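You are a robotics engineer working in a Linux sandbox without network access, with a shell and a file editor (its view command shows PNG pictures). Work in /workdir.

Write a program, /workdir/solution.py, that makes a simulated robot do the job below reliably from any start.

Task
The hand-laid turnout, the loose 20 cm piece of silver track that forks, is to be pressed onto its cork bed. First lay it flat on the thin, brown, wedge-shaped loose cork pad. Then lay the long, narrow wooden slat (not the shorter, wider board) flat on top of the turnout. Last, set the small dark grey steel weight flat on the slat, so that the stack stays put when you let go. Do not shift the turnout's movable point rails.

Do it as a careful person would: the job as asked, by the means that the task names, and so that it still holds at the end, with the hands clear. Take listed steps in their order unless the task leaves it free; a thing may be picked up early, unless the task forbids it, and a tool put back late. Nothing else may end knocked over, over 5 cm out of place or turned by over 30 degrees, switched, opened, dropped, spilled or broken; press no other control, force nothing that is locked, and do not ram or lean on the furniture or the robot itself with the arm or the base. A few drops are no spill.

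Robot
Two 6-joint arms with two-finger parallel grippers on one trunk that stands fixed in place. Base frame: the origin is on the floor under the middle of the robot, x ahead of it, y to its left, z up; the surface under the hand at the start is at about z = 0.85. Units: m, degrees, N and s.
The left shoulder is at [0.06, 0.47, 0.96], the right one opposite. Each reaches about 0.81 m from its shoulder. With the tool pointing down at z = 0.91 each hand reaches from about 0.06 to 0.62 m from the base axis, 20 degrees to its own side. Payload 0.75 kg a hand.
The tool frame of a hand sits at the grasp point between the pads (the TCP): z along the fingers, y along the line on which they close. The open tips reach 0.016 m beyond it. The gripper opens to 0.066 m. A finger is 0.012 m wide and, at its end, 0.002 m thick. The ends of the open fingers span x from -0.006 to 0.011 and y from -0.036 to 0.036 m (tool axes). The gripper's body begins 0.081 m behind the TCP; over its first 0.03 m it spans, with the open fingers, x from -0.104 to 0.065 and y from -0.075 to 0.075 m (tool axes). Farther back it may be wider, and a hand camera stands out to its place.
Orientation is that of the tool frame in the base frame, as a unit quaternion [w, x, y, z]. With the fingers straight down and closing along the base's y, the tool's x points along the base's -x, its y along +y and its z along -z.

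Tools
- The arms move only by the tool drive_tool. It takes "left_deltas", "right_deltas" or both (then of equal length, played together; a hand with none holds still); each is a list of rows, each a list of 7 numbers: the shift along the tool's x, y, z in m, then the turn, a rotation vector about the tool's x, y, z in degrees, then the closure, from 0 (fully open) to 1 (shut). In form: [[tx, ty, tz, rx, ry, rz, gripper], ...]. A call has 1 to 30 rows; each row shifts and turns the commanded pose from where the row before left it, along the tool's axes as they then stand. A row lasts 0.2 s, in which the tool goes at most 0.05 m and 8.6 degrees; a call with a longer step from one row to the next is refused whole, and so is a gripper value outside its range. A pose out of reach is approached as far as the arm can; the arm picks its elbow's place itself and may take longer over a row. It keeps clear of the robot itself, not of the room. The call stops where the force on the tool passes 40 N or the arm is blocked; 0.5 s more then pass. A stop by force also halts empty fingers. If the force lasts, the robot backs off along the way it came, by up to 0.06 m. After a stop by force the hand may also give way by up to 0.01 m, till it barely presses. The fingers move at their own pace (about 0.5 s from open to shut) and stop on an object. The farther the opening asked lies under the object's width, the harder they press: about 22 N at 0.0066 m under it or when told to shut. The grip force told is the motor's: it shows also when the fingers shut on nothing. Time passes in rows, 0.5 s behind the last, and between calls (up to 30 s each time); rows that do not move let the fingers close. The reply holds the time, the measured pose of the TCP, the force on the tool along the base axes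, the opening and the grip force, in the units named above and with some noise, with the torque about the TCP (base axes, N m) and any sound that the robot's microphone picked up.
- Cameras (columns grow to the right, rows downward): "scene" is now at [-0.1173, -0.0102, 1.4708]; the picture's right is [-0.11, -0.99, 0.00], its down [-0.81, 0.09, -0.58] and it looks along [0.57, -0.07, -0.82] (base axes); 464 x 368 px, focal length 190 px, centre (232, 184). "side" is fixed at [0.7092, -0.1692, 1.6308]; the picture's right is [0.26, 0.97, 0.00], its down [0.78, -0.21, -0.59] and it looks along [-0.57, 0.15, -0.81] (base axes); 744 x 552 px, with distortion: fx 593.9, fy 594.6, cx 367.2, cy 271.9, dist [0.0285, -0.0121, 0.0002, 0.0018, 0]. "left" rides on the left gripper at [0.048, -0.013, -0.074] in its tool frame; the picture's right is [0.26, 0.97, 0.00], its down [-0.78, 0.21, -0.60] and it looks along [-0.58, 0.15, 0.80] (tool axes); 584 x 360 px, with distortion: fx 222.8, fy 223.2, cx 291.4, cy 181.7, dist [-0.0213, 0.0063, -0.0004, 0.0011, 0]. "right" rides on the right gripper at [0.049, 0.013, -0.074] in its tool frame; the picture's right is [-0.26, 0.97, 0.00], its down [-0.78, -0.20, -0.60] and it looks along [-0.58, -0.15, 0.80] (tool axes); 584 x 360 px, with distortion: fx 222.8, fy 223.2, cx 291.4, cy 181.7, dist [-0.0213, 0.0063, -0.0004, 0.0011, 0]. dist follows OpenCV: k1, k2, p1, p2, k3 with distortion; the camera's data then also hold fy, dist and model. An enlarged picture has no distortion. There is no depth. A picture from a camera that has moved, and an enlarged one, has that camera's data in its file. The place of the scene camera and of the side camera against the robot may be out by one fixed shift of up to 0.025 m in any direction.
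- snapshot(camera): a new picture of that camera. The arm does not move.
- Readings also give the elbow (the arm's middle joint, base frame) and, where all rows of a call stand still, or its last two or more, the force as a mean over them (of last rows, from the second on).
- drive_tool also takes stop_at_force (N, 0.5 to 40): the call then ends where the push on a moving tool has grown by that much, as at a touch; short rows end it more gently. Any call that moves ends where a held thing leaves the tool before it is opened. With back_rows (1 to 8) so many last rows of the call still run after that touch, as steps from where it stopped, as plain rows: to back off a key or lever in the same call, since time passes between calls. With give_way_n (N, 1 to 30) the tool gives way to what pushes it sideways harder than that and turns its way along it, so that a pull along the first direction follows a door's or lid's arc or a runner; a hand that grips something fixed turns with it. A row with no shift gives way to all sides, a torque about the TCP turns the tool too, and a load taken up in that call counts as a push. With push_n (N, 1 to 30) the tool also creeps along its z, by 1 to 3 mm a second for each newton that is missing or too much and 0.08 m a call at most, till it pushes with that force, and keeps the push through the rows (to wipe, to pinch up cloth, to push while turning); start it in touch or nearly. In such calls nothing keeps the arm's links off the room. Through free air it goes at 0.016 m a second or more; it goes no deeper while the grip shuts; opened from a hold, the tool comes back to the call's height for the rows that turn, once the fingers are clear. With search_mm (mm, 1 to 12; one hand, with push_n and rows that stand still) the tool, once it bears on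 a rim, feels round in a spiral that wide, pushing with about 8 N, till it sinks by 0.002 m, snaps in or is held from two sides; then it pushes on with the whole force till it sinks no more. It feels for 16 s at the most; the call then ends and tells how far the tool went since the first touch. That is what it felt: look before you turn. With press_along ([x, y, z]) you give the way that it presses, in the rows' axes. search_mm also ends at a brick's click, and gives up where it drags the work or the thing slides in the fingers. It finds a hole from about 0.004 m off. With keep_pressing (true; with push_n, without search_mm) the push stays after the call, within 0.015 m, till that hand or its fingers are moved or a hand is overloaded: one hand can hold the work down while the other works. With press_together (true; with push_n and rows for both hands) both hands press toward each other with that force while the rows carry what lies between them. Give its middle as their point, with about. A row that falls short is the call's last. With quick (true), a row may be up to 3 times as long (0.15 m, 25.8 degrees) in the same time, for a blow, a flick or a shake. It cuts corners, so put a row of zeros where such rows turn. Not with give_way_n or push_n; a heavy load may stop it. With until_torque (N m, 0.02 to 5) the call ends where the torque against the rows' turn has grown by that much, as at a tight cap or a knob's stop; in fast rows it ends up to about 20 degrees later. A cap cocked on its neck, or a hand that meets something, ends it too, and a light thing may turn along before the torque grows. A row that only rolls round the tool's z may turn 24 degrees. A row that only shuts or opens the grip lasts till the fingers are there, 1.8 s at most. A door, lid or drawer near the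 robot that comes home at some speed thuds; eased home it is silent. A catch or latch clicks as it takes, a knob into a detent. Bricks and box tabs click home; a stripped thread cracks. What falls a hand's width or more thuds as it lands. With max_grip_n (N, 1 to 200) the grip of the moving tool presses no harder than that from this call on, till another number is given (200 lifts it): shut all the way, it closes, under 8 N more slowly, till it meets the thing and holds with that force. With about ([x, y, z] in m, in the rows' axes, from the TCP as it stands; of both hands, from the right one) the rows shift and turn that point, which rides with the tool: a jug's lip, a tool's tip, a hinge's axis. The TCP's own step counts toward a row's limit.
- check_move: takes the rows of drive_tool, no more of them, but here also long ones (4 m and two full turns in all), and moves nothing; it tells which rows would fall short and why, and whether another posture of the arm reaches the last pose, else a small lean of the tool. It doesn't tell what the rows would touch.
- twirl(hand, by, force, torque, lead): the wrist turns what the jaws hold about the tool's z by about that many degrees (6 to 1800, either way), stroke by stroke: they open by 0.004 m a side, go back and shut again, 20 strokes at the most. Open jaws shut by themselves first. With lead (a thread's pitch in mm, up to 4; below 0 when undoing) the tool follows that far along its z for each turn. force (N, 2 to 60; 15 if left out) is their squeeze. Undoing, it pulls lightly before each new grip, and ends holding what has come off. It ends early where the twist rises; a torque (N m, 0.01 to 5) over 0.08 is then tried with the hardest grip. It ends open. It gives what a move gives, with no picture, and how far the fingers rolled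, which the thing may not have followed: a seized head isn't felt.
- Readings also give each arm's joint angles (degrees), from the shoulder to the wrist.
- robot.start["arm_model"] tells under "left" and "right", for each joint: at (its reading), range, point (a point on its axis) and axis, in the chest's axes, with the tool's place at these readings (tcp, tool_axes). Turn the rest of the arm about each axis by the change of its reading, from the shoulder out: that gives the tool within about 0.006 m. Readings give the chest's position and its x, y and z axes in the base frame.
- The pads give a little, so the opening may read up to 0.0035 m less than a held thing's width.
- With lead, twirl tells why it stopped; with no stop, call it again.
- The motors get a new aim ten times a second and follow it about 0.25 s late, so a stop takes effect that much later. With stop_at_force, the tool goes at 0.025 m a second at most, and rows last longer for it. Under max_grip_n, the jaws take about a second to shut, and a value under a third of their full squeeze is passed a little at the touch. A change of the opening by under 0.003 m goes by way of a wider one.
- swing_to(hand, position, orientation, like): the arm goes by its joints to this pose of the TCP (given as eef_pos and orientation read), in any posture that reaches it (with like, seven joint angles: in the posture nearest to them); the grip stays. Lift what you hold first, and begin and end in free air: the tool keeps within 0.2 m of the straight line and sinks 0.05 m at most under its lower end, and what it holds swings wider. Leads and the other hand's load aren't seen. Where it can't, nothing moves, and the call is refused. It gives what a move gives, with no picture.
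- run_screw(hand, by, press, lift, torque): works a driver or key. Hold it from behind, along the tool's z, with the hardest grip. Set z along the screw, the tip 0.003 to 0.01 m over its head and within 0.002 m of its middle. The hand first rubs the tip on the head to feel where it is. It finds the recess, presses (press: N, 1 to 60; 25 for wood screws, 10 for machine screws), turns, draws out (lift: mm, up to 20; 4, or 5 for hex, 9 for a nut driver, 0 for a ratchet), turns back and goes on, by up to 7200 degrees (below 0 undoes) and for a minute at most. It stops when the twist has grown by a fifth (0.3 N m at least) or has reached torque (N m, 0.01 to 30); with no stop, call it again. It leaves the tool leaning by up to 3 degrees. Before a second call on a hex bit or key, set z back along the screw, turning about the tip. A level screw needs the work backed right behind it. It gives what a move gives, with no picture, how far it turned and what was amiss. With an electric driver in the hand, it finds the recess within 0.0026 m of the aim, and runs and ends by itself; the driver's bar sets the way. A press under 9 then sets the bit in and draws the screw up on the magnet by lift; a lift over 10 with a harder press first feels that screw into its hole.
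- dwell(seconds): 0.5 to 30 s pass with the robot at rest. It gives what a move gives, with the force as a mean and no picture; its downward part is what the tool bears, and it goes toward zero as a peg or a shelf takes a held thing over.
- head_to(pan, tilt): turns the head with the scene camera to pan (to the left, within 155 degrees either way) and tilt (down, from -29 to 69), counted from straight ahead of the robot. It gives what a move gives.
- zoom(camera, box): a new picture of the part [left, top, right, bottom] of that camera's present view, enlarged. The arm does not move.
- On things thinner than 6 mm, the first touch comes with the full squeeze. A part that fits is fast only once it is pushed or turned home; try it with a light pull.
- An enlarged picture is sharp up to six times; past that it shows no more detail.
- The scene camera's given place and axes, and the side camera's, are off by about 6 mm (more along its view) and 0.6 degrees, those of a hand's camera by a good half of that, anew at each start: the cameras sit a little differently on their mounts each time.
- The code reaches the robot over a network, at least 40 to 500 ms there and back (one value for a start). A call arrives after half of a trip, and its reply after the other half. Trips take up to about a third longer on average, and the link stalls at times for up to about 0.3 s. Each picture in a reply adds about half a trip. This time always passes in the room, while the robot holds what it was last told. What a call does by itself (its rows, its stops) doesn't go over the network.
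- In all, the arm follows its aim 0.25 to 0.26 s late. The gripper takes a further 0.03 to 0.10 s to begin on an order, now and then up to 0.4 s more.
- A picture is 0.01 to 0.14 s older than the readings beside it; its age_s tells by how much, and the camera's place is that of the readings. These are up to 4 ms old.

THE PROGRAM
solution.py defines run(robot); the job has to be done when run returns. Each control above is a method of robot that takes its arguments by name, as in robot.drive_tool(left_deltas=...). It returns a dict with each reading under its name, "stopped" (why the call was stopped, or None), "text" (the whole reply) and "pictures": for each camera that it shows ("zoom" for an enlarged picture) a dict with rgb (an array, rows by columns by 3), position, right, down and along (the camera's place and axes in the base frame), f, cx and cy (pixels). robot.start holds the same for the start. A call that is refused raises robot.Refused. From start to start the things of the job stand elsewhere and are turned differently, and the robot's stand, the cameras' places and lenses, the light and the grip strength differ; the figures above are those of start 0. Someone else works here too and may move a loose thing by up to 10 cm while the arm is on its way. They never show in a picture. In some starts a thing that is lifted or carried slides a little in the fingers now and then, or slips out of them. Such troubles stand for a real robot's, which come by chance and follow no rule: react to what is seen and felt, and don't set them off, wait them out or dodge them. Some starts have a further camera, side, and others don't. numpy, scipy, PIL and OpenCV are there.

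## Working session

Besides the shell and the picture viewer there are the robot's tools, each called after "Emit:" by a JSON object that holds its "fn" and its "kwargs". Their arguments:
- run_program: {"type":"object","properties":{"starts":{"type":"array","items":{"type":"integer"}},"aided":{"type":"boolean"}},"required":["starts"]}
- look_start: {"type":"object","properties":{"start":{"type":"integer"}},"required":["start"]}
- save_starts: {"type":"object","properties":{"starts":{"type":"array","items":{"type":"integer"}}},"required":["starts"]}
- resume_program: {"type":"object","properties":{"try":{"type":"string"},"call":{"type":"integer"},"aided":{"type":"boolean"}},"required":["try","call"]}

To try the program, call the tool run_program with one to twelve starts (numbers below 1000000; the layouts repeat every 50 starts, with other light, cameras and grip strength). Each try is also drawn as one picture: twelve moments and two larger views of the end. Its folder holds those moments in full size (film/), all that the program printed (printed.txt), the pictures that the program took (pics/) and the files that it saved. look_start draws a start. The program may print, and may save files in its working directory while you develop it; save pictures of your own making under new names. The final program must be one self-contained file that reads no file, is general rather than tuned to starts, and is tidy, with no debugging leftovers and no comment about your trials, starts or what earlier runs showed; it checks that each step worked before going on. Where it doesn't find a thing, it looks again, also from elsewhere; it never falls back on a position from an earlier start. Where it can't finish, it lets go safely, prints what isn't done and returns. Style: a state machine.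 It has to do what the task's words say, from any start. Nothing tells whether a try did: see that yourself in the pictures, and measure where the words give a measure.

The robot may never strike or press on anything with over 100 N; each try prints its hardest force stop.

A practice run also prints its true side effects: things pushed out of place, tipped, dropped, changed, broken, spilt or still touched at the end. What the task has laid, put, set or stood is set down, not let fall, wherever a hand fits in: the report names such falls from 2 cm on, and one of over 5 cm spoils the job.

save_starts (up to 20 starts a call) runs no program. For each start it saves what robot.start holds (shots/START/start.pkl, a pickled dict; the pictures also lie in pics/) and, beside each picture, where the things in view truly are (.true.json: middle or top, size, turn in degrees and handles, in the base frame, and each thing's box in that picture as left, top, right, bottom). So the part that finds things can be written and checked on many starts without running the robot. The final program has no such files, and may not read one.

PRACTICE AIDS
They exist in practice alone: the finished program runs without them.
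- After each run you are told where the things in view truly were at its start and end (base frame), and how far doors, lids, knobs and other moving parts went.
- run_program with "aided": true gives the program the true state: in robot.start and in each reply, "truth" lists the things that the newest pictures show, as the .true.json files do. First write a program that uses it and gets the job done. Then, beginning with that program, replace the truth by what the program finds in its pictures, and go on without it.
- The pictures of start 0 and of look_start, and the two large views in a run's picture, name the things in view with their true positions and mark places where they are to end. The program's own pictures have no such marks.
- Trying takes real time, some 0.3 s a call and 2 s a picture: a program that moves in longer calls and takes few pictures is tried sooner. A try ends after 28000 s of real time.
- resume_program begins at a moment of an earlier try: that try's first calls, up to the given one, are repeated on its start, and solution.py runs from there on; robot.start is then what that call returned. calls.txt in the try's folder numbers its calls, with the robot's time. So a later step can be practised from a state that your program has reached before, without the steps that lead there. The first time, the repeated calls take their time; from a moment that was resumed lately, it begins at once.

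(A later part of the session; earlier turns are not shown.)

```bash
cd /workdir && ls && wc -l src/*.py && grep -n "unsteady\|drags\|off_centre\|grips" src/*.py
```

```text
__pycache__
base0.py
build.sh
cov
det.pkl
dv.py
e1.py
e2.py
e3.py
e4.py
e5.py
e6.py
ed.py
final_v12.py
final_v13.py
jl.pkl
jl.py
kin0.py
known.pkl
lab.py
mkfinal.py
odd
pic.py
pics
rd.py
runs
shots
sm.py
solution.py
src
src_v1
src_v10
src_v11
src_v12
src_v13
src_v2
src_v3
src_v4
src_v5
src_v6
src_v7
src_v8
src_v9
start0
survey.py
t1.py
t10.py
t11.py
t12.py
t13.py
t14.py
t15.py
t16.py
t17.py
t18.py
t19.py
t2.py
t20.py
t21.py
t22.py
t23.py
t24.py
t25.py
t26.py
t27.py
t28.py
t29.py
t3.py
t30.py
t31.py
t32.py
t33.py
t34.py
t35.py
t36.py
t37.py
t38.py
t39.py
t4.py
t40.py
t41.py
t42.py
t43.py
t44.py
t45.py
t46.py
t47.py
t48.py
t49.py
t5.py
t50.py
t51.py
t52.py
t53.py
t54.py
t55.py
t56.py
t57.py
t58.py
t58b.py
t59.py
t6.py
t60.py
t61.py
t62.py
t63.py
t64.py
t65.py
t66.py
t67.py
t68.py
t69.py
t7.py
t70.py
t71.py
t72.py
t73.py
t74.py
t75.py
t76.py
t77.py
t78.py
t79.py
t8.py
t80.py
t81.py
t82.py
t83.py
t84.py
t9.py
tr.py
v
vis0.py
   319 src/a_base.py
   201 src/a_shapes.py
   327 src/b_arm.py
   666 src/c_job.py
    26 src/dev.py
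    41 src/x_collect.py
    16 src/x_draw.py
    33 src/x_drop.py
    39 src/x_grasp.py
    21 src/x_ident.py
    42 src/x_inject.py
    32 src/x_knock.py
    36 src/x_odd.py
    68 src/x_pinch.py
    28 src/x_pitch.py
    15 src/x_taper.py
  1910 total
src/a_shapes.py:17:                 fringe=0, grips=(0,), grip_height=0, overhang=0):
src/a_shapes.py:28:        self.holds = [(inverse(frame) @ hold, width) for hold, width in (midway(station, 5) for station in grips)]
src/a_shapes.py:184:                fringe=0.5, grips=(-37, -47, 20, 42, 72, 82, -65), overhang=13)
src/a_shapes.py:186:             grips=(0, -15, 15, -30, 30, -50, 50))
src/c_job.py:179:        self.drags = shape is TURNOUT and (pitch != 0 or abs(self.offset) > 0.06)
src/c_job.py:180:        self.unsteady = shape is TURNOUT and self.offset > 0
src/c_job.py:212:        off_centre = (self.offset - self.shape.holds[0][0][0, 3]) / (0.003 if self.shape is TURNOUT else 0.01)
src/c_job.py:214:            off_centre = 1.5 + self.offset / 0.04 if self.offset > 0 else max(off_centre, -6)
src/c_job.py:216:                + (twist / np.radians(130)) ** 2 + np.abs(swing) / 4 + off_centre ** 2)
src/c_job.py:217:        if self.drags:
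src/c_job.py:223:        if self.drags:
src/c_job.py:225:        return self.cost(start, flat(seat), gain=0.03) + 90 * self.unsteady
src/c_job.py:297:    grips = Grip.choices(arms, shape)
src/c_job.py:300:    taking = {grip: grip.taking_cost(scene, room, failed) for grip in grips}
src/c_job.py:302:               for grip in grips for seat in seats if not aside]
src/c_job.py:305:        onward = np.min([grip.cost_to_seat(spots, seat) for grip in grips for seat in seats], 0)
src/c_job.py:308:        for grip in grips:
src/c_job.py:331:    grips = [Grip(arm, SLAT, top, flip, pitch) for arm, flip, pitch in product(arms, (0, 180), range(-24, 25, 8))]
src/c_job.py:333:            for grip in grips]
src/c_job.py:411:        self.failed = []                    # the keys of the grips that ended in trouble
src/x_pinch.py:24:            if grip.unsteady: continue
src/x_pitch.py:15:                hold=Shape("turnout", (-87, -60, -30, 0, 40, 90), (-17.5, -18, -19.5, -23.2, -29.3, -36.8), 3, tint=(0,0,0), tolerance=0, grips=(off,)).holds[0]
```

```bash
cd /workdir && cat src/c_job.py
```

```text
# ---------------------------------------------------------------- the bench as a whole

class Scene:
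    """What the head's camera shows: the map of the bench and the places of the things on it."""

    CLUTTER_HEIGHT = 0.032
    # How far a thing may lie from its seat: lengthwise, sideways and turned.
    LEEWAY = {TURNOUT: (0.019, 0.0065, 5), SLAT: (0.014, 0.0045, 4), WEIGHT: (0.014, 0.0045, 12)}

    def __init__(self, robot):
        self.robot, self.places, self.earlier = robot, {}, {}
        robot.head_to(pan=0, tilt=52)
        whole = View(robot.snapshot(camera="scene")["pictures"]["scene"])
        size = np.array(whole.log.shape[1::-1]) * whole.focal[0] / 740
        middles = whole.project([(0.37, 0.215, BENCH_Z), (0.37, -0.205, BENCH_Z)])
        self.boxes = [[int(value) for value in (*(middle - size / 2), *(middle + size / 2))] for middle in middles]
        self.tilt, self.rise = np.eye(3), 0.0
        self.grey_before = None     # the grey parts of the map when the turnout was last seen uncovered
        self.photograph()

    def photograph(self):
        self.pictures = [self.robot.zoom(camera="scene", box=box)["pictures"]["zoom"] for box in self.boxes]
        self.earlier, self.places = {**self.earlier, **self.places}, {}
        self._draw_map()

    def _draw_map(self):
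        views = [View(picture) for picture in self.pictures]
        for view in views:
            view.pose = pose(view.eye + (0, 0, self.rise), self.tilt @ view.pose[:3, :3])
        self.bench = BenchMap(views)

    def calibrate(self, hand_views):
        """Corrects the camera's tilt by pictures of the hands' cameras and its height by the things' sizes."""
        equations = [self.bench.register(view, search=True) for view in hand_views]
        self.tilt = turn(camera_tilt([equation for equation in equations if equation]))
        self._draw_map()
        for _ in range(2):
            scale = np.mean([shape.apparent_size(self.bench) or 1 for shape in (TURNOUT, SLAT)])
            self.rise += (self.bench.eye[2] - BENCH_Z) * (1 / scale - 1)
            note('calibrated', [e is not None for e in equations], turn_vector(self.tilt), round(scale, 4))
            self._draw_map()

    def locate(self, view, least=0.66):
        """Seeks the things that are still missing in a map, from the top of the stack down."""
        for shape in STACK[::-1]:
            if shape not in self.places:
                self._seek(shape, view, least)
            if shape in self.places:
                view = view.without(shape.body(self.places[shape], 0.001))
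        if TURNOUT in self.places and not self.load_on(TURNOUT, self.places[TURNOUT]):
            self.grey_before = grow(self._grey(), 4)

    def _seek(self, shape, view, least):
        earlier = self.earlier.get(shape)
        note(dump=('known', view, shape.name, earlier))
        place = shape.find(view, earlier, min(least, 0.54) if shape is WEIGHT else least)   # it may lie on its side
        if place is not None:
            place = self._rest(shape, place, view.eye)
        if earlier is not None:     # within the stack, edges crowd and hide each other: what the hands knew holds
            covered = bool(self.load_on(shape, earlier))
            if place is None:
                place = earlier if covered else None
            elif (covered or earlier[2, 3] > BENCH_Z) and shape.near(earlier, place, (0.005, 0.0035, 3)):
                place = earlier
        if place is not None:
            self.places[shape] = place

    def _rest(self, shape, place, eye):
        """Slides a place along the line of sight until it rests on the bench or on a thing lower in the stack."""
        def at_level(level):
            sight = eye - (place @ shape.face)[:3, 3]
            x, y, _ = place[:3, 3] + sight * (level - place[2, 3]) / sight[2]
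            return level_pose(x, y, level, yaw_of(place))

        for lower in STACK[:STACK.index(shape)][::-1]:
            if lower in self.earlier:
                lifted = at_level(self.earlier[lower][2, 3] + lower.height)
                if lower.near(self.earlier[lower], lifted, (lower.length / 2, lower.width / 2, np.inf)):
                    return lifted
        return at_level(BENCH_Z)

    def load_on(self, shape, place, margin=0.0):
        """The things later in the stack that lie on a thing at this place, or within a margin of it."""
        return [upper for upper in STACK[STACK.index(shape) + 1:] if upper in self.places
                and overlap(upper.footprint(self.places[upper]), shape.footprint(place, margin))]

    def ground(self, shape, area):
        """The level of the highest top in an area, apart from this thing's own."""
        return max([place[2, 3] + other.height for other, place in self.places.items()
                    if other is not shape and overlap(area, other.footprint(place, 0.001))], default=BENCH_Z)

    def under(self, shape, margin):
        """The things lower in the stack that a thing, widened by a margin, lies over."""
        area = shape.footprint(self.places[shape], margin)
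        return [lower for lower in STACK[:STACK.index(shape)] if overlap(area, lower.footprint(self.places[lower]))]

    def slat_on_top(self):
        """Whether the slat lies level on what is under it, its middle well within that thing's edges."""
        return any(lower.near(self.places[lower], self.places[SLAT], (0.4 * lower.length, 0.3 * lower.width, np.inf))
                   for lower in self.under(SLAT, 0)[-1:])

    def seat(self, shape):
        """Where a thing belongs: centred on the one before it in the stack."""
        return self.places[below(shape)] @ pose((0, 0, below(shape).height))

    def _seated(self, shape):
        """Whether a thing is seen on its seat. One that already bears a load is given more leeway."""
        if shape not in self.places or below(shape) not in self.places:
            return False
        place = self.places[shape]
        leeway = np.array(self.LEEWAY[shape]) * (1.4 if self.load_on(shape, place) else 1)
        return shape.near(self.seat(shape), place, leeway) and not (shape is TURNOUT and self._track_sticks_out())

    def _grey(self):
        """Where the map is much less yellow than wood, as the track and the weight are."""
        return shrink((blur(self.bench.log, 1.5) - self.bench.colour) @ HUES[:, 1] < -0.1, 1)

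    def _track_sticks_out(self):
        """Whether track shows beside the slat where there was none: the covered turnout has been knocked."""
        if self.grey_before is None or WEIGHT not in self.places:
            return False
        around = self.bench.covered_by(TURNOUT.footprint(self.places[TURNOUT], 0.03))
        around &= ~self.bench.covered_by(WEIGHT.body(self.places[WEIGHT], 0.008))
        note('   sticks out', np.count_nonzero(around & self._grey() & ~self.grey_before))
        return np.count_nonzero(around & self._grey() & ~self.grey_before) > 300

    def unseated(self):
        """The things from the first one on that is not seen to lie on its seat."""
        return next((STACK[index:] for index in range(1, len(STACK)) if not self._seated(STACK[index])), ())

    def _clutter(self, size):
        """Where the map shows something other than bare wood or the job's things, at least `size` mm thick."""
        mask = shrink(grow(~self.bench.wood, 4), 4) & self.bench.clear
        for shape, place in self.places.items():
            mask &= ~self.bench.covered_by(shape.body(place, 0.007))
        return grow(shrink(mask, size // 2), size // 2 - 2)

    def room(self, *ignored):
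        """A function that tells how far places (complex) are from the bench's edge and from all other things."""
        bench = self.bench
        taken = self._clutter(8) | ~bench.clear
        for shape, place in self.places.items():
            if shape not in ignored:
                taken |= bench.covered_by(shape.footprint(place, 0.002))
        if PAD not in ignored and TURNOUT not in ignored:
            taken |= bench.covered_by(TURNOUT.footprint(self.seat(TURNOUT)))
        return bench.distance_to(taken)

    def highest_under(self, moved, way):
        """The level of the highest top that a thing passes over on its way through these places."""
        level, clutter = BENCH_Z, self._clutter(22)
        for place in way:
            swept = moved.footprint(raised(place, BENCH_Z - place[2, 3]), 0.012)
            if clutter[self.bench.covered_by(swept)].any():
                return BENCH_Z + self.CLUTTER_HEIGHT
            for shape, other in self.places.items():
                if shape is not moved and overlap(swept, shape.footprint(other)):
                    level = max(level, other[2, 3] + shape.height)
        return level


# ---------------------------------------------------------------- planning

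def flat(place):
    """A place as a position and a heading, both complex."""
    return place[:3, 3] @ (1, 1j, 0), np.exp(1j * np.radians(yaw_of(place)))


class Grip:
    """How a hand takes a thing: at which of its holds, which way round, and leaning by how much."""

    def __init__(self, arm, shape, hold, flip, pitch):
        self.arm, self.shape, self.flip, self.pitch = arm, shape, flip, pitch
        self.frame, self.width = hold
        self.offset = self.frame[0, 3]
        # Held near an end or in leaning fingers, the turnout pivots; held where it tapers, it may turn a little.
        self.drags = shape is TURNOUT and (pitch != 0 or abs(self.offset) > 0.06)
        self.unsteady = shape is TURNOUT and self.offset > 0
        self.endwise = self.width == shape.length
        self.keys = [(shape, self.offset), (shape, self.offset, arm, flip, pitch)]

    @classmethod
    def choices(cls, arms, shape):
        return [cls(arm, shape, hold, flip, pitch) for arm in arms for hold in shape.holds
                for flip in (0, 180) for pitch in (0, -8, 8, -16, 16, -24, 24)]

    def hand(self, place):
        """The hand's pose on the thing: fingertips level with its underside, or higher on the tall weight."""
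        height = 0.0043 * abs(np.sin(np.radians(self.pitch))) + self.shape.grip_height
        lean = pose(rotation=turn((0, -self.pitch, 0)))
        return place @ self.frame @ level_pose(0, 0, height, self.flip) @ lean @ FINGERS_DOWN @ pose(-TIP)

    def cost(self, start, goal, gain=0.0):
        """How awkward it is to carry the thing between flat places (also arrays of them); infinite if impossible.

        `gain` is the reach that the hand may add at the goal by leaning.
        """
        pitch, length = np.radians(self.pitch), HAND_LENGTH + TIP[2]
        height = BENCH_Z + 0.025 + length * np.cos(pitch)
        tips = [position + flat(self.frame)[0] * heading for position, heading in (start, goal)]
        facing = flat(self.frame)[1] * (-1 if self.flip else 1)
        twists = [np.angle(heading * facing / self.arm.bearing(tip)) for tip, (_, heading) in zip(tips, (start, goal))]
        twist, swing = np.maximum(np.abs(twists[0]), np.abs(twists[1])), twists[1] - twists[0]
        longest, possible = 0, twist < np.radians(155)
        for share in np.linspace(0, 1, 5):
            tip = tips[0] + share * (tips[1] - tips[0])
            ahead = np.exp(1j * (np.angle(self.arm.bearing(tip)) + twists[0] + share * swing))
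            stretch = self.arm.stretch(tip - length * np.sin(pitch) * ahead, height)
            longest, possible = np.maximum(longest, stretch), possible & (stretch < Arm.FULL_STRETCH + share * gain)
        off_centre = (self.offset - self.shape.holds[0][0][0, 3]) / (0.003 if self.shape is TURNOUT else 0.01)
        if self.shape is TURNOUT:
            off_centre = 1.5 + self.offset / 0.04 if self.offset > 0 else max(off_centre, -6)
        cost = ((np.maximum(longest - self.arm.easy_stretch, 0) / 0.013) ** 3 + (self.pitch / 8) ** 2
                + (twist / np.radians(130)) ** 2 + np.abs(swing) / 4 + off_centre ** 2)
        if self.drags:
            cost = (cost + (25 if self.pitch else 0) + np.abs(tips[1] - tips[0]) / 0.004
                    + np.abs(np.angle(goal[1] / start[1], deg=True)))
        return np.where(possible, cost, np.inf)

    def cost_to_seat(self, start, seat):
        if self.drags:
            return np.full(np.shape(start[0]), np.inf)
        return self.cost(start, flat(seat), gain=0.03) + 90 * self.unsteady

    def _lanes(self, scene):
        """The areas that the closing fingertips sweep, left and right of the thing, and the ground's level in each."""
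        lane = np.array([(x, self.width / 2 + y, 0) for x in (-0.005, 0.005) for y in (-0.001, 0.007)])
        lanes = [carry(scene.places[self.shape] @ self.frame, lane * (1, side, 1)) for side in (1, -1)]
        return lanes, [scene.ground(self.shape, lane) for lane in lanes]

    def taking_cost(self, scene, room, failed):
        """The cost of earlier failures and of what is under the fingers; a raised one could catch the point rails."""
        lanes, levels = self._lanes(scene)
        rails = carry(scene.places[TURNOUT], POINT_RAILS)
        catches = any(level > BENCH_Z and overlap(lane, rails) for lane, level in zip(lanes, levels))
        cost = 1.5 * sum(map(failed.count, self.keys))
        if self.shape is SLAT and scene.slat_on_top():
            return cost + 8 * catches
        space = room(np.mean(lanes, 1) @ (1, 1j, 0)).min()
        return cost + (max(0, 0.012 - space) / 0.0036) ** 2 + (sum(levels) - 2 * BENCH_Z) / 0.00005 + 300 * catches

    def hovers(self, scene):
        """Whether the fingertips stop in the air: on the weight, on top of the stack and past the bench's edge."""
        over_bench = scene.bench.clear[scene.bench.covered_by(np.vstack(self._lanes(scene)[0]))].any()
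        return self.shape is WEIGHT or self.shape is SLAT and scene.slat_on_top() or not over_bench

    def footing(self, scene):
        """The thing's place as the fingers have to meet it.

        A thin thing may lean on what lies beside it: the lower fingertip then goes down to the ground
        and the other one stays just above its own. On the tall weight both stay above the higher one,
        and on a slat that lies on top of the stack, above its underside.
        """
        place, (left, right) = scene.places[self.shape], self._lanes(scene)[1]
        if self.shape is SLAT and scene.slat_on_top():
            return raised(place, scene.ground(SLAT, SLAT.footprint(place)) + 0.0012 - place[2, 3])
        if self.shape is WEIGHT:
            return raised(place, max(0, max(left, right) - 0.002 - place[2, 3]))
        step = left - right + 0.001 * np.sign(round(left - right, 4))
        roll = pose(rotation=turn((np.degrees(np.arctan2(step, self.width + 0.008)), 0, 0)))
        return raised(place, min(left, right) + abs(step) / 2 - place[2, 3]) @ self.frame @ roll @ inverse(self.frame)


def cramp(shape, room, positions, headings):
    """What it costs that flat places are cramped for a thing; infinite where it does not fit."""
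< truncated lines 268-388 >
...:3])


# ---------------------------------------------------------------- the job

class Job:
    """A state machine: each state is a method that returns the next one."""

    MAX_TROUBLES, MAX_CARRIES = 16, 28
    AWKWARD = 45                            # the cost of a carry with the arm nearly straight
    CLEARANCE = 0.024                       # under a load, which may sag or slide in the fingers
    HIGHEST_CARRY = BENCH_Z + 0.045
    SHORT_BY = {TURNOUT: 0.0012, SLAT: 0.003, WEIGHT: 0.002}
    LOOKOUTS = ((0.42, 0.22), (0.42, 0.05), (0.3, 0.05), (0.3, 0.22))

    def __init__(self, robot):
        self.robot = robot
        self.arms = [Arm(robot, side) for side in ("left", "right")]
        self.first_views = [(View(robot.start["pictures"][arm.side]), arm.joints) for arm in self.arms]
        self.scene = None
        self.grip = self.goal = None        # of the carry under way
        self.purpose = None                 # of that carry: "seat", "spot", "slide" or "back"
        self.held = None                    # the thing's pose in the hand's frame
        self.failed = []                    # the keys of the grips that ended in trouble
        self.doubted = {}                   # places at which a hand's camera has missed a thing
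        self.weight_tipped = False          # whether the fingers have felt the weight lying on its side
        self.slat_missed = False            # whether they have closed over the slat, which is thus not leaning
        self.pad_raked = False              # a second stroke would take the pad out of its place
        self.troubles = self.carries = 0

    def run(self):
        state = self.prepare
        while state:
            note(state.__name__)
            try:
                state = state()
            except (Trouble, self.robot.Refused, cv2.error, ValueError) as trouble:
                print(f"{state.__name__}: {trouble}")
                note('TROUBLE', trouble)
                self.troubles += 1
                if self.grip:       # a thing may slip from the best hold, so only a failed grasp counts against that
                    self.failed += self.grip.keys if self.held is None else self.grip.keys[1:]
                state = self.recover if self.troubles < self.MAX_TROUBLES + 8 else self.report

    # ---- states

    def prepare(self):
        """Clears the head's view, maps the bench and ties the arms to that map."""
        for arm in self.arms:
            arm.park()
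        self.scene = Scene(self.robot)
        self.scene.calibrate([view for view, _ in self.first_views])
        for arm, (view, joints) in zip(self.arms, self.first_views):
            if self.scene.bench.register(view, search=True):
                arm.learn(view, joints)
        return self.survey

    def survey(self):
        """Finds all things anew, with the hands clear."""
        self.scene.photograph()
        self.scene.locate(self.scene.bench)
        if self.troubles > self.MAX_TROUBLES or self.carries > self.MAX_CARRIES or not self.scene.unseated():
            return self.report
        return self.look_around if self.missing() else self.decide

    def look_around(self):
        """Seeks what the head's camera misses with the hands' cameras."""
        maps = [self.scene.bench]
        for arm in self.arms:
            for x, y in self.LOOKOUTS:
                if self.missing():
                    arm.move(arm.within_reach(arm.upright(x, y, BENCH_Z + 0.16)), step=0.04)
                    maps.append(BenchMap([arm.look(self.scene.bench)]))
                    self.scene.locate(maps[-1])
            arm.park()
        for least in (0.6, 0.54, 0.48):     # a thing that leans on another shows its outline less well
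            for view in maps:
                if self.missing():
                    self.scene.locate(view, least)
        if self.missing():
            raise Trouble("not found: " + ", ".join(self.missing()))
        return self.decide if self.scene.unseated() else self.report

    def decide(self):
        """Plans the next carry: the lowest thing that is not on its seat, or first what is in its way."""
        scene = self.scene
        shape, *later = scene.unseated()
        in_the_way = scene.load_on(shape, scene.places[shape]) + [
            other for other in later if other in scene.places
            and overlap(other.footprint(scene.places[other], 0.008), shape.footprint(scene.seat(shape)))]
        shape = max(in_the_way, key=STACK.index, default=shape)
        # Fingers that take a thing off the stack may drag what is under it, so that has to be seen bare again.
        aside = bool(in_the_way) or bool(scene.under(shape, 0.005))
        if shape is WEIGHT and self.weight_tipped:
            options, self.weight_tipped = plan_tipping(scene, self.arms, self.failed), False
        else:
            options = plan_transfer(scene, self.arms, shape, aside, self.failed)
        if shape is SLAT and aside and not scene.under(SLAT, -0.008 if self.slat_missed else -0.003):
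            options, self.slat_missed = options + plan_sliding(scene, self.arms, self.failed), False
        if not aside:
            options = self.draw_nearer(shape, options) or options
        cost, *plan = min(options, key=lambda option: option[0], default=(np.inf,))
        if np.isinf(cost):
            raise Trouble(f"no hand can bring the {shape.name} to its place")
        note('PLAN', shape.name, plan[0].arm.side, 'offset', round(plan[0].offset, 3), 'flip', plan[0].flip, 'pitch', plan[0].pitch, plan[2], plan[1][:3, 3], round(yaw_of(plan[1])), 'cost %.1f' % cost, 'endwise' * bool(plan[0].endwise))
        self.grip, self.goal, self.purpose = plan
        self.carries += 1
        return self.approach

    def approach(self):
        """Brings the open fingers down over the thing, looking twice whether it is still there."""
        grip, arm, shape = self.grip, self.grip.arm, self.grip.shape
        arm.asked_opening = grip.width + 0.016
        arm.move(arm.within_reach(raised(grip.hand(self.scene.places[shape]), 0.085)), step=0.04)
        self.confirm(shape)
        hand = grip.hand(grip.footing(self.scene))
        clear = 0.024 if shape is WEIGHT else 0.009
        arm.move(raised(hand, clear + 0.025), raised(hand, clear + 0.005), step=0.012)
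        self.confirm(shape)
        arm.settle(grip.hand(grip.footing(self.scene)), clear)
        return self.slide if self.purpose == "slide" else self.grasp

    def slide(self):
        """Draws the thing over the bench, with the fingertips pressed on its top or set down behind it."""
        grip, arm = self.grip, self.grip.arm
        hand = grip.hand(self.scene.places[grip.shape])
        arm.touch(hand, grip.width + 0.008)
        depth = arm.height_over(hand) - 0.004
        self.pad_raked |= grip.shape is PAD
        arm.move(raised(hand, depth), raised(grip.hand(self.goal), depth - 0.003), step=0.003, free=False)
        note('   slid', gap(grip.hand(self.goal), arm.hand)[0] * 1e3)
        return self.let_go

    def grasp(self):
        """Takes the thing by its sides; the thin ones need the fingertips down on what they lie on."""
        grip, arm, shape = self.grip, self.grip.arm, self.grip.shape
        place = grip.footing(self.scene)
        hand = grip.hand(place)
        note('   footing', turn_vector((inverse(self.scene.places[shape]) @ place)[:3, :3]), np.array(grip._lanes(self.scene)[1]) * 1e3 - 850)
        if grip.hovers(self.scene):
            place = self.scene.places[shape]
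            arm.lower(hand)
            arm.rest()
        else:
            arm.touch(hand, grip.width + 0.008)
        if not arm.pinch(grip.width):
            self.weight_tipped = shape is WEIGHT and not grip.endwise and arm.pinch(shape.height)
            self.slat_missed = shape is SLAT
            raise Trouble(f"the {shape.name} is not properly between the fingers")
        note('   grasped', gap(hand, arm.hand)[0] * 1e3, gap(hand, arm.hand)[1])
        along, _, up = carry(inverse(place), arm.hand[:3, 3]) - carry(inverse(place), hand[:3, 3])
        self.held = inverse(hand) @ place @ pose((-along, 0, -up))
        arm.move(raised(arm.hand, 0.008), raised(arm.hand, self.CLEARANCE), step=0.008)
        self.check_load()
        return self.transport

    def transport(self):
        """Carries the thing over its goal. It stops beside a seat first, to see the support."""
        arm, shape = self.grip.arm, self.grip.shape
        if self.purpose == "seat":
            above = raised(self.goal @ inverse(self.held), 0.03)
            sides = [pose(self.goal[:3, :3] @ (0, side, 0) + above[:3, :3] @ (0.025, 0, 0) * (1, 1, 0)) @ above
                     for side in (0.05, -0.05)]
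            self.travel(arm.within_reach(min(sides, key=lambda hand: 2 * abs(arm.bearing(flat(hand)[0]))
                                             + plan_way(self.scene, self.grip, self.held, arm.within_reach(hand))[0])))
            on_seat = inverse(self.scene.seat(shape)) @ self.goal
            self.confirm(below(shape), self.check_load())
            self.goal = self.scene.seat(shape) @ on_seat
        hand = self.hand_at_goal()
        self.travel(hand)
        arm.move(raised(hand, 0.013), step=0.01)
        self.check_load()
        arm.settle(hand, 0.008)
        return self.set_down

    def set_down(self):
        """Lowers the thing onto its goal. On the stack it stops just short: rubbing would drag what lies there."""
        arm, shape = self.grip.arm, self.grip.shape
        arm.lower(raised(self.hand_at_goal(), self.SHORT_BY[shape] if self.goal[2, 3] > BENCH_Z else 0))
        landed = arm.hand @ self.held
        note('   landed', gap(self.goal, landed)[0] * 1e3, gap(self.goal, landed)[1])
        self.scene.places[shape] = level_pose(*landed[:2, 3], self.goal[2, 3], yaw_of(landed))
        return self.let_go

    def let_go(self):
        """Opens the fingers a little, draws them straight up and clears the view."""
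        arm, self.held = self.grip.arm, None
        arm.set_opening(self.grip.width + 0.012)
        if arm.hand[2, 3] < BENCH_Z + 0.08:
            arm.move(raised(arm.hand, 0.01), raised(arm.hand, 0.03),
                     arm.within_reach(raised(arm.hand, 0.09)), step=0.015)
        arm.park()
        self.grip = None
        return self.survey

    def recover(self):
        """Puts back what the hand still holds, or puts it down on the spot if that has failed too."""
        if self.grip is None:
            for arm in self.arms:
                arm.park()
            return self.survey if self.scene else self.prepare
        if not self.holding() or self.troubles > self.MAX_TROUBLES + 4:
            return self.let_go
        if self.purpose != "back":
            self.goal, self.purpose = self.scene.places[self.grip.shape], "back"
            return self.transport
        here = self.grip.arm.hand @ self.held
        self.goal = level_pose(*here[:2, 3], BENCH_Z, yaw_of(here))
        return self.set_down

    def report(self):
        left = self.scene.unseated() if self.scene else STACK[1:]
        for shape in left:
            print(f"Not done: the {shape.name} is not seen lying on the {below(shape).name}.")
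        if not left:
            print("Done: turnout on the cork pad, slat on the turnout, weight on the slat.")

    # ---- steps and checks that the states share

    def missing(self):
        """The names of the things that the next carry needs and that have not been found."""
        needed = STACK[:len(STACK) - len(self.scene.unseated()) + 1]
        return [shape.name for shape in needed if shape not in self.scene.places]

    def draw_nearer(self, shape, options):
        """Options to rake in what is hard to reach. The pad, or a weight in the way, is moved only if it must be."""
        scene, cost = self.scene, min([option[0] for option in options], default=np.inf)
        if shape is TURNOUT:
            return plan_raking(scene, self.arms, PAD, self.failed) if np.isinf(cost) and not self.pad_raked else []
        rakes = plan_raking(scene, self.arms, shape, self.failed) if cost > self.AWKWARD else []
        if np.isinf(cost) and not rakes and scene.load_on(shape, scene.places[shape], margin=0.04):
            return plan_transfer(scene, self.arms, WEIGHT, True, self.failed)
        return rakes

    def holding(self):
        return self.held is not None and self.grip.arm.opening > self.grip.width - 0.004

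    def hand_at_goal(self):
        return self.grip.arm.leaning(self.goal @ inverse(self.held))

    def travel(self, hand):
        """Carries the load over to the hand's pose, just high enough to clear what lies on the way."""
        arm, shape = self.grip.arm, self.grip.shape
        way = [arm.hand, plan_way(self.scene, self.grip, self.held, hand)[1], hand]
        level = self.scene.highest_under(shape, [step @ self.held for step in arm.route(*way[1:], step=0.015)])
        for index, load in enumerate([step @ self.held for step in way]):
            lift = level + self.CLEARANCE - carry(load, shape.corners)[:, 2].min()
            way[index] = raised(way[index], min(lift, self.HIGHEST_CARRY - load[2, 3]))
        note('   travel', [round(1e3 * ((end @ self.held)[2, 3] - BENCH_Z)) for end in way])
        arm.move(*way, step=0.02)

    def confirm(self, shape, view=None):
        """Makes sure with the hand's camera that a thing still lies where it was, and corrects a small miss."""
        view = view or self.grip.arm.look(self.scene.bench)
        known = self.scene.places[shape]
        if shape.share_in_view(view, known) < 0.15:
            return
        place, score, _ = shape.fit(view, known)
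        _, sideways, turned = shape.offset(known, place)
        note(dump=('confirm', view, shape.name, known))
        note('   confirm', shape.name, shape.offset(known, place) * (1e3, 1e3, 1), 'score %.2f' % score)
        if score < 0.55:
            vouched_for = shape in self.doubted and shape.near(self.doubted[shape], known, (0.002, 0.0015, 1.5))
            if not vouched_for or score < 0.25:
                self.doubted[shape] = known
                raise Trouble(f"the {shape.name} is not where it was")
        elif abs(sideways) > 0.002 or abs(turned) > 2.5:
            self.scene.places[shape] = known @ level_pose(0, sideways, 0, turned)

    def check_load(self):
        """Makes sure that the thing is still in the fingers; returns the hand's picture without it."""
        arm, shape = self.grip.arm, self.grip.shape
        if not self.holding():
            raise Trouble(f"the {shape.name} has slipped out")
        view = arm.look(self.scene.bench, shape.body(self.held, 0.004))
        note(dump=('load', view, shape.name, arm.hand @ self.held, arm.hand))
        if shape is WEIGHT and not self.grip.endwise:
            self.held = inverse(arm.hand) @ shape.fit_in_fingers(view, arm.hand @ self.held)
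        return view.without(shape.body(arm.hand @ self.held, 0.002))
```

```bash
cd /workdir && sed -n 262,395p src/c_job.py; sed -n 1,60p src/a_shapes.py; sed -n 172,201p src/a_shapes.py; cat t84.py
```

```text
        roll = pose(rotation=turn((np.degrees(np.arctan2(step, self.width + 0.008)), 0, 0)))
        return raised(place, min(left, right) + abs(step) / 2 - place[2, 3]) @ self.frame @ roll @ inverse(self.frame)


def cramp(shape, room, positions, headings):
    """What it costs that flat places are cramped for a thing; infinite where it does not fit."""
    corners = shape.footprint(np.eye(4)) @ (1, 1j, 0)
    outline = np.linspace(corners, np.roll(corners, -1), 12, endpoint=False).ravel()
    frame, width = shape.holds[0]
    fingers = frame[0, 3] + np.array([1j, -1j]) * (width / 2 + 0.008)
    space = room(positions + headings * np.append(outline, fingers)[:, None]).min(0)
    return np.where(space > 0.008, (np.maximum(0.025 - space, 0) / 0.01) ** 2, np.inf)


def free_spots(shape, room):
    """The flat places where a thing can be put down on the bench, and their costs."""
    xs, ys, yaws = np.meshgrid(np.arange(0.18, 0.5, 0.012), np.arange(-0.25, 0.25, 0.012), np.arange(0, 360, 15))
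    positions, headings = (xs + 1j * ys).ravel(), np.exp(1j * np.radians(yaws.ravel()))
    costs = cramp(shape, room, positions, headings)
    usable = np.isfinite(costs)
    return (positions[usable], headings[usable]), costs[usable]


def cheapest_spot(spots, costs):
    position, heading = spots[0][costs.argmin()], spots[1][costs.argmin()]
    return level_pose(position.real, position.imag, BENCH_Z, np.angle(heading, deg=True))


def plan_transfer(scene, arms, shape, aside, failed):
    """Options (cost, grip, goal, purpose) for the next carry of a thing.

    The goal is the thing's seat if one hand can well bring it there and it is not to go aside,
    else a free spot from where it can be brought there.
    """
    place, room = scene.places[shape], scene.room(shape)
    grips = Grip.choices(arms, shape)
    seats = [scene.seat(shape if not aside else TURNOUT) @ level_pose(0, 0, 0, flip)
             for flip in range(0, 360, shape.period)]
    taking = {grip: grip.taking_cost(scene, room, failed) for grip in grips}
    options = [(taking[grip] + grip.cost_to_seat(flat(place), seat), grip, seat, "seat")
               for grip in grips for seat in seats if not aside]
    spots, cramped = free_spots(shape, room)
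    if len(cramped) and all(cost > 8 for cost, *_ in options):
        onward = np.min([grip.cost_to_seat(spots, seat) for grip in grips for seat in seats], 0)
        detour = 8 + cramped + (np.minimum(onward, 60) if aside else onward)
        detour[np.abs(spots[0] - flat(place)[0]) < 0.02] = np.inf
        for grip in grips:
            costs = taking[grip] + grip.cost(flat(place), spots) + detour
            options.append((costs.min(), grip, cheapest_spot(spots, costs), "spot"))
    return options


def plan_tipping(scene, arms, failed):
    """Options for a weight that lies on its side: it is taken by its ends and rolled past its tipping point."""
    room, ends = scene.room(WEIGHT), (level_pose(0, 0, 0, 90), WEIGHT.length)
    spots, cramped = free_spots(WEIGHT, room)
    options = []
    for arm, flip, pitch in product(arms, (0, 180), (24, -24)):
        grip, rolled = Grip(arm, WEIGHT, ends, flip, pitch), Grip(arm, WEIGHT, ends, flip, -pitch)
        costs = grip.cost(flat(scene.places[WEIGHT]), spots) + rolled.cost(spots, spots) + 5 * cramped
        on_edge = raised(rolled.hand(cheapest_spot(spots, costs)) @ inverse(grip.hand(np.eye(4))), 0.0055)
        options.append((costs.min() + grip.taking_cost(scene, room, failed), grip, on_edge, "spot"))
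    return options


def plan_sliding(scene, arms, failed):
    """Options for a slat that lies too close beside the stack for a finger: it is slid away by its top."""
    place, top = scene.places[SLAT], (level_pose(0, 0, SLAT.height, 90), 0.04)
    goal = place @ pose((0, -0.02 * np.sign(SLAT.offset(place, scene.places[PAD])[1]), 0))
    grips = [Grip(arm, SLAT, top, flip, pitch) for arm, flip, pitch in product(arms, (0, 180), range(-24, 25, 8))]
    return [(40 + grip.cost(flat(place), flat(goal)) + sum(map(failed.count, grip.keys)), grip, goal, "slide")
            for grip in grips]


def plan_raking(scene, arms, shape, failed):
    """Options for a thing that lies far out: a leaning hand sets its fingertips down behind it and draws it in."""
    place, room = scene.places[shape], scene.room(shape)
    position, heading = flat(place)
    if any(abs(arm.bearing(position)) < Arm.EASY_STRETCH for arm in arms):
        return []
    edges = [(hold[0, 3] + out * width / 2, out) for hold, width in shape.holds for out in (1j, -1j)]
    edges += [(out * shape.length / 2, out) for out in (1, -1)]
    options = []
    for arm, (edge, out), pitch, stroke in product(arms, edges, (24, 32, 40), (0.014, 0.026, 0.04)):
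        tip, goal = edge + (0.012 + shape.height) * out, place @ pose((-stroke * out.real, -stroke * out.imag, 0))
        bearing = arm.bearing(position + tip * heading) / heading
        gain = stroke * np.cos(np.angle(bearing / out))
        if gain > 0.01:
            behind = level_pose(tip.real, tip.imag, -shape.grip_height, np.angle(bearing, deg=True))
            grip = Grip(arm, shape, (behind, 0), 0, pitch)
            cost = grip.cost(flat(place), flat(goal)) + cramp(shape, room, *flat(goal))[0] - gain / 0.001
            options.append((cost + grip.taking_cost(scene, room, failed), grip, goal, "slide"))
    return [option for option in options if np.isfinite(option[0])]


def plan_way(scene, grip, held, end):
    """The cost of the best way to carry a load to a pose of the hand, and the pose at that way's bend.

    The load is to stay over the bench and, as it may sag or slip, not to pass over other things.
    """
    arm, shape, start = grip.arm, grip.shape, grip.arm.hand
    first, last, swing = flat(start)[0], flat(end)[0], arm.swing(start, end)
    xs, ys, shares = np.meshgrid(*[np.linspace(-0.12, 0.12, 9)] * 2, np.linspace(0, 1, 5))
    bends, shares = (first + last) / 2 + (xs + 1j * ys).ravel(), shares.ravel()
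    hands, turns = [np.vstack([np.linspace(begin, middle, 20), np.linspace(middle, finish, 20)])
                    for begin, middle, finish in ((first, bends, last), (0, shares * swing, swing))]

    def track(point):
        return hands + (point @ (1, 1j, 0) - first) * np.exp(1j * np.radians(turns))

    def length_near(along, distance):
        places = track(carry(start @ held, (along * shape.length, 0, 0)))
        nearness = np.clip(1 - (distance(places[1:]) - shape.width / 2) / 0.015, 0, 1)
        return (np.abs(np.diff(places, axis=0)) * nearness).sum(0)

    cost = np.abs(bends - first) + np.abs(last - bends) + 0.02 * np.abs(shares - 0.5)
    cost += 20 * length_near(0, scene.bench.distance_to(~scene.bench.clear))
    for room in (scene.room(shape), scene.room(shape, *STACK[:STACK.index(shape)])):
        cost += 2 * sum(length_near(along, room) for along in np.linspace(-0.47, 0.47, 6))
    wrist = carry(start, (0, 0, -HAND_LENGTH))
    stretch = arm.stretch(track(wrist), wrist[2])
    cost += 100 * np.maximum(stretch.max(0) - max(arm.easy_stretch + 0.02, stretch[[0, -1]].max()), 0)
    twists = arm.twist(start) + turns - np.angle(arm.bearing(hands) / arm.bearing(first), deg=True)
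    cost += np.maximum(np.abs(twists).max(0) - 160, 0)
    bend, share = bends[cost.argmin()], shares[cost.argmin()]
    note('   way %.2f direct %.2f' % (cost.min(), cost[len(cost) // 2]), np.round(1e3 * (bend - (first + last) / 2)), share)
    return cost.min(), pose((bend.real, bend.imag, start[2, 3]), turn((0, 0, share * swing)) @ start[:3, :3])


# ---------------------------------------------------------------- the job

class Job:
    """A state machine: each state is a method that returns the next one."""



# ---------------------------------------------------------------- the things of the job

# From the logarithms of red, green and blue to lightness (which counts little), yellowness and redness.
HUES = np.float32([[1 / 12, 0.5, 0.7], [1 / 12, 0.5, -0.7], [1 / 12, -1, 0]])


class Shape:
    """A flat thing with one straight side, given by its widths (to the left) at stations along it, in mm.

    Its frame lies in the middle of its underside, with x toward the wider end. Its tint is its
    colour against the bench top's, in HUES; its mix of the HUES is higher on it than around it.
    """

    def __init__(self, name, stations, widths, height, tint, tolerance, mix=None, rim_height=None,
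                 fringe=0, grips=(0,), grip_height=0, overhang=0):
        def midway(station, half):
            """The frame midway between the sides over a stretch of them, and the width there."""
            near, middle, far = np.interp((station - half, station, station + half), stations, widths)
            return level_pose(station / 1000, middle / 2000, 0, np.degrees((far - near) / 4 / half)), abs(middle) / 1000

        self.name, self.height, self.face = name, height / 1000, pose((0, 0, (rim_height or height) / 1000))
        self.tint, self.tolerance, self.mix = np.array(tint), tolerance, mix
        self.length, self.grip_height = (stations[-1] - stations[0] + 2 * overhang) / 1000, grip_height / 1000
        self.period = 180 if widths[0] == widths[-1] else 360
        frame, self.width = midway(0, stations[-1])
        self.holds = [(inverse(frame) @ hold, width) for hold, width in (midway(station, 5) for station in grips)]
        corners = [(stations[0], 0, 0), (stations[-1], 0, 0)] + [(x, y, 0) for x, y in zip(stations, widths)][::-1]
        self.corners = carry(inverse(frame), np.array(corners) / 1000)
        rim, normals = [], []
        outline = self.corners @ (1, 1j, 0)
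        for first, side in zip(outline, np.roll(outline, -1) - outline):
            count = int(abs(side) / (0.003 if abs(side.real) > abs(side.imag) else 0.002))
            rim += [first + side * (k + 1) / (count + 1) for k in range(count)]
            normals += [-1j * side / abs(side) * np.sign(widths[0])] * count
        self.normals = np.array(normals)
        self.rim = np.array(rim) - 1j * self.normals.imag * fringe / 1000

    def _shade(self, view, colours, seen, xs, ys):
        """A value that is higher on the thing than around it: its mix, or else the likeness to its colour."""
        if self.mix:
            return colours @ np.float32(self.mix)
        if isinstance(view, BenchMap):
            own = view.colour @ HUES + self.tint
        else:               # a hand casts shadows, so the colour along the thing's middle line stands in
            core = seen & (np.abs(xs) < 0.42 * self.length)[:, None] & (np.abs(ys) < 0.27 * self.width)
            near = np.exp(-np.abs(xs[:, None] - xs) / 0.004)
            own = (near @ (colours * core[..., None]).sum(1) / (near @ core.sum(1) + 1e-30)[:, None])[:, None]
        return np.float32(0.5 / (1 + np.square((masked_blur(colours, seen, 1) - own) / 0.075).sum(2)))

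    def _edges(self, view, frame, xs, ys, sigma):
        """Which way the shade falls off in a plane, as arrows of length 0 to 1, and where that is seen."""
        cell = xs[1] - xs[0]
        pixels = cell * view.focal[0] / np.linalg.norm(view.eye - frame[:3, 3])
        colours, seen = view.sample(plane_points(frame, xs, ys), blur(view.log @ HUES, max(0.3, 0.4 * pixels)),
                                    view.clear)
        shade = masked_blur(self._shade(view, colours, seen, xs, ys), seen, sigma / cell)
        if self.mix:        # wipes out thin lines, such as a neighbour's shaded side
            shade = cv2.morphologyEx(shade, cv2.MORPH_OPEN, disc(int(0.003 / cell)))
        half = np.abs(self.corners[:, 0]).max()
        corners = self.corners * (self.length / 2 / half, 1, 0)
        return carry(place, corners + margin * np.sign(corners))

    def body(self, place, margin):
        footprint = self.footprint(place, margin)
        return np.vstack([footprint, footprint + place[:3, 2] * self.height])


PAD = Shape("cork pad", (-59.5, 59.5), (27.5, 43.5), 3, tint=(-0.089, 0.124, 0.033), tolerance=0.045)
TURNOUT = Shape("turnout", (-87, -60, -30, 0, 40, 90), (-17.5, -18, -19.5, -23.2, -29.3, -36.8), 3,
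                tint=(-0.125, -0.16, -0.028), tolerance=0.13, mix=(-1.8, -0.85, 0), rim_height=0.2,
                fringe=0.5, grips=(-37, -47, 20, 42, 72, 82, -65), overhang=13)
SLAT = Shape("slat", (-84, 84), (32, 32), 4, tint=(-0.038, 0.088, 0), tolerance=0.035,
             grips=(0, -15, 15, -30, 30, -50, 50))
WEIGHT = Shape("weight", (-25, 25), (25, 25), 20, tint=(-0.075, -0.37, -0.078), tolerance=0.1, mix=(0, -1, 0),
               grip_height=4)
STACK = (PAD, TURNOUT, SLAT, WEIGHT)
POINT_RAILS = [(x, y, 0) for x in (-0.1, 0.005) for y in (-0.012, 0.012)]     # their area, in the turnout's frame


def below(shape):
    """The thing that this one is to lie on."""
    return STACK[STACK.index(shape) - 1]


def overlap(first, second):
    """Whether two footprints overlap."""
    hulls = [cv2.convexHull(np.float32(1000 * corners[:, :2])) for corners in (first, second)]
    return cv2.intersectConvexConvex(*hulls)[0] > 1
import sys,pickle,collections,time
exec(''.join(open(f'/workdir/src/'+f).read() for f in ('a_base.py','a_shapes.py','b_arm.py','c_job.py')))
def note(*a,dump=None): pass
def base(f):
    with open(f,'rb') as h: L=[pickle.load(h) for _ in range(9)]
    class Fake:
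        class Refused(Exception): pass
        def __init__(s): s.start=L[0][2]; s.i=0
        def __getattr__(s,name):
            def call(**k):
                s.i+=1; return L[s.i][2]
            return call
    j=Job(Fake()); j.prepare(); j.survey(); b=j.scene.bench
    for s,p in j.scene.places.items(): b.wood|=b.covered_by(s.body(p,0.012))&b.clear
    return j,dict(j.scene.places)
B=[base(f'runs/{r}/log.seq') for r in ('043_start46','043_start47','044_start30')]
Scene._track_sticks_out=lambda s:False
def one(seed):
    rng=np.random.default_rng(seed); u=rng.uniform; job,P0=B[seed%3]; sc=job.scene; tx,ty=P0[TURNOUT][:2,3]
    while True:
        P={TURNOUT:P0[TURNOUT],PAD:level_pose(tx+u(-.09,.115),ty+u(-.23,-.065),BENCH_Z,u(0,360)),SLAT:level_pose(tx+u(-.02,.19),ty+u(.03,.3),BENCH_Z,u(0,360)),WEIGHT:level_pose(tx+u(-.11,.15),ty+u(.04,.22),BENCH_Z,u(0,360))}
        if u()<0.5:
            s=[TURNOUT,SLAT,WEIGHT][rng.integers(3)]; d=u(.05,.1)*np.exp(1j*u(0,6.3)); P[s]=pose((d.real,d.imag,0))@P[s]@level_pose(0,0,0,u(-15,15))
        if any(overlap(a.footprint(P[a],0.015),b.footprint(P[b])) for a in P for b in P if a is not b): continue
        if all(tx-0.115<f[0]<tx+0.215 for s in P for f in s.footprint(P[s])): break
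    sc.places=dict(P); sc.earlier={}; job.failed=[]; job.carries=0; job.pad_raked=False; log=[]; res='ok'
    while sc.unseated():
        if job.carries>12: res='loop'; break
        try: job.decide()
        except Trouble as t: res=str(t); break
        g=job.grip; log.append('%s%s/%s/p%d/%d'%(g.shape.name[0],g.arm.side[0],job.purpose,g.pitch,g.offset*1e3)); sc.places[g.shape]=job.goal; job.pad_raked|=g.shape is PAD
    return seed,res,log,' '.join('%s(%.0f %.0f %.0f)'%(s.name[0],*(p[:2,3]*1e3),yaw_of(p)) for s,p in P.items())
if __name__=='__main__':
    from multiprocessing import Pool
    cv2.setNumThreads(0)
    seeds=eval(sys.argv[1]); C=collections.Counter()
    for seed,res,log,txt in map(one,seeds):
        C[res]+=1; C['raked']+=any('slide' in l for l in log)
        if len(seeds)<20 or res!="ok" or len(log)>7 or any(l[0]=='c' for l in log): print(seed,res,txt,log,flush=True)
    print(C)
```

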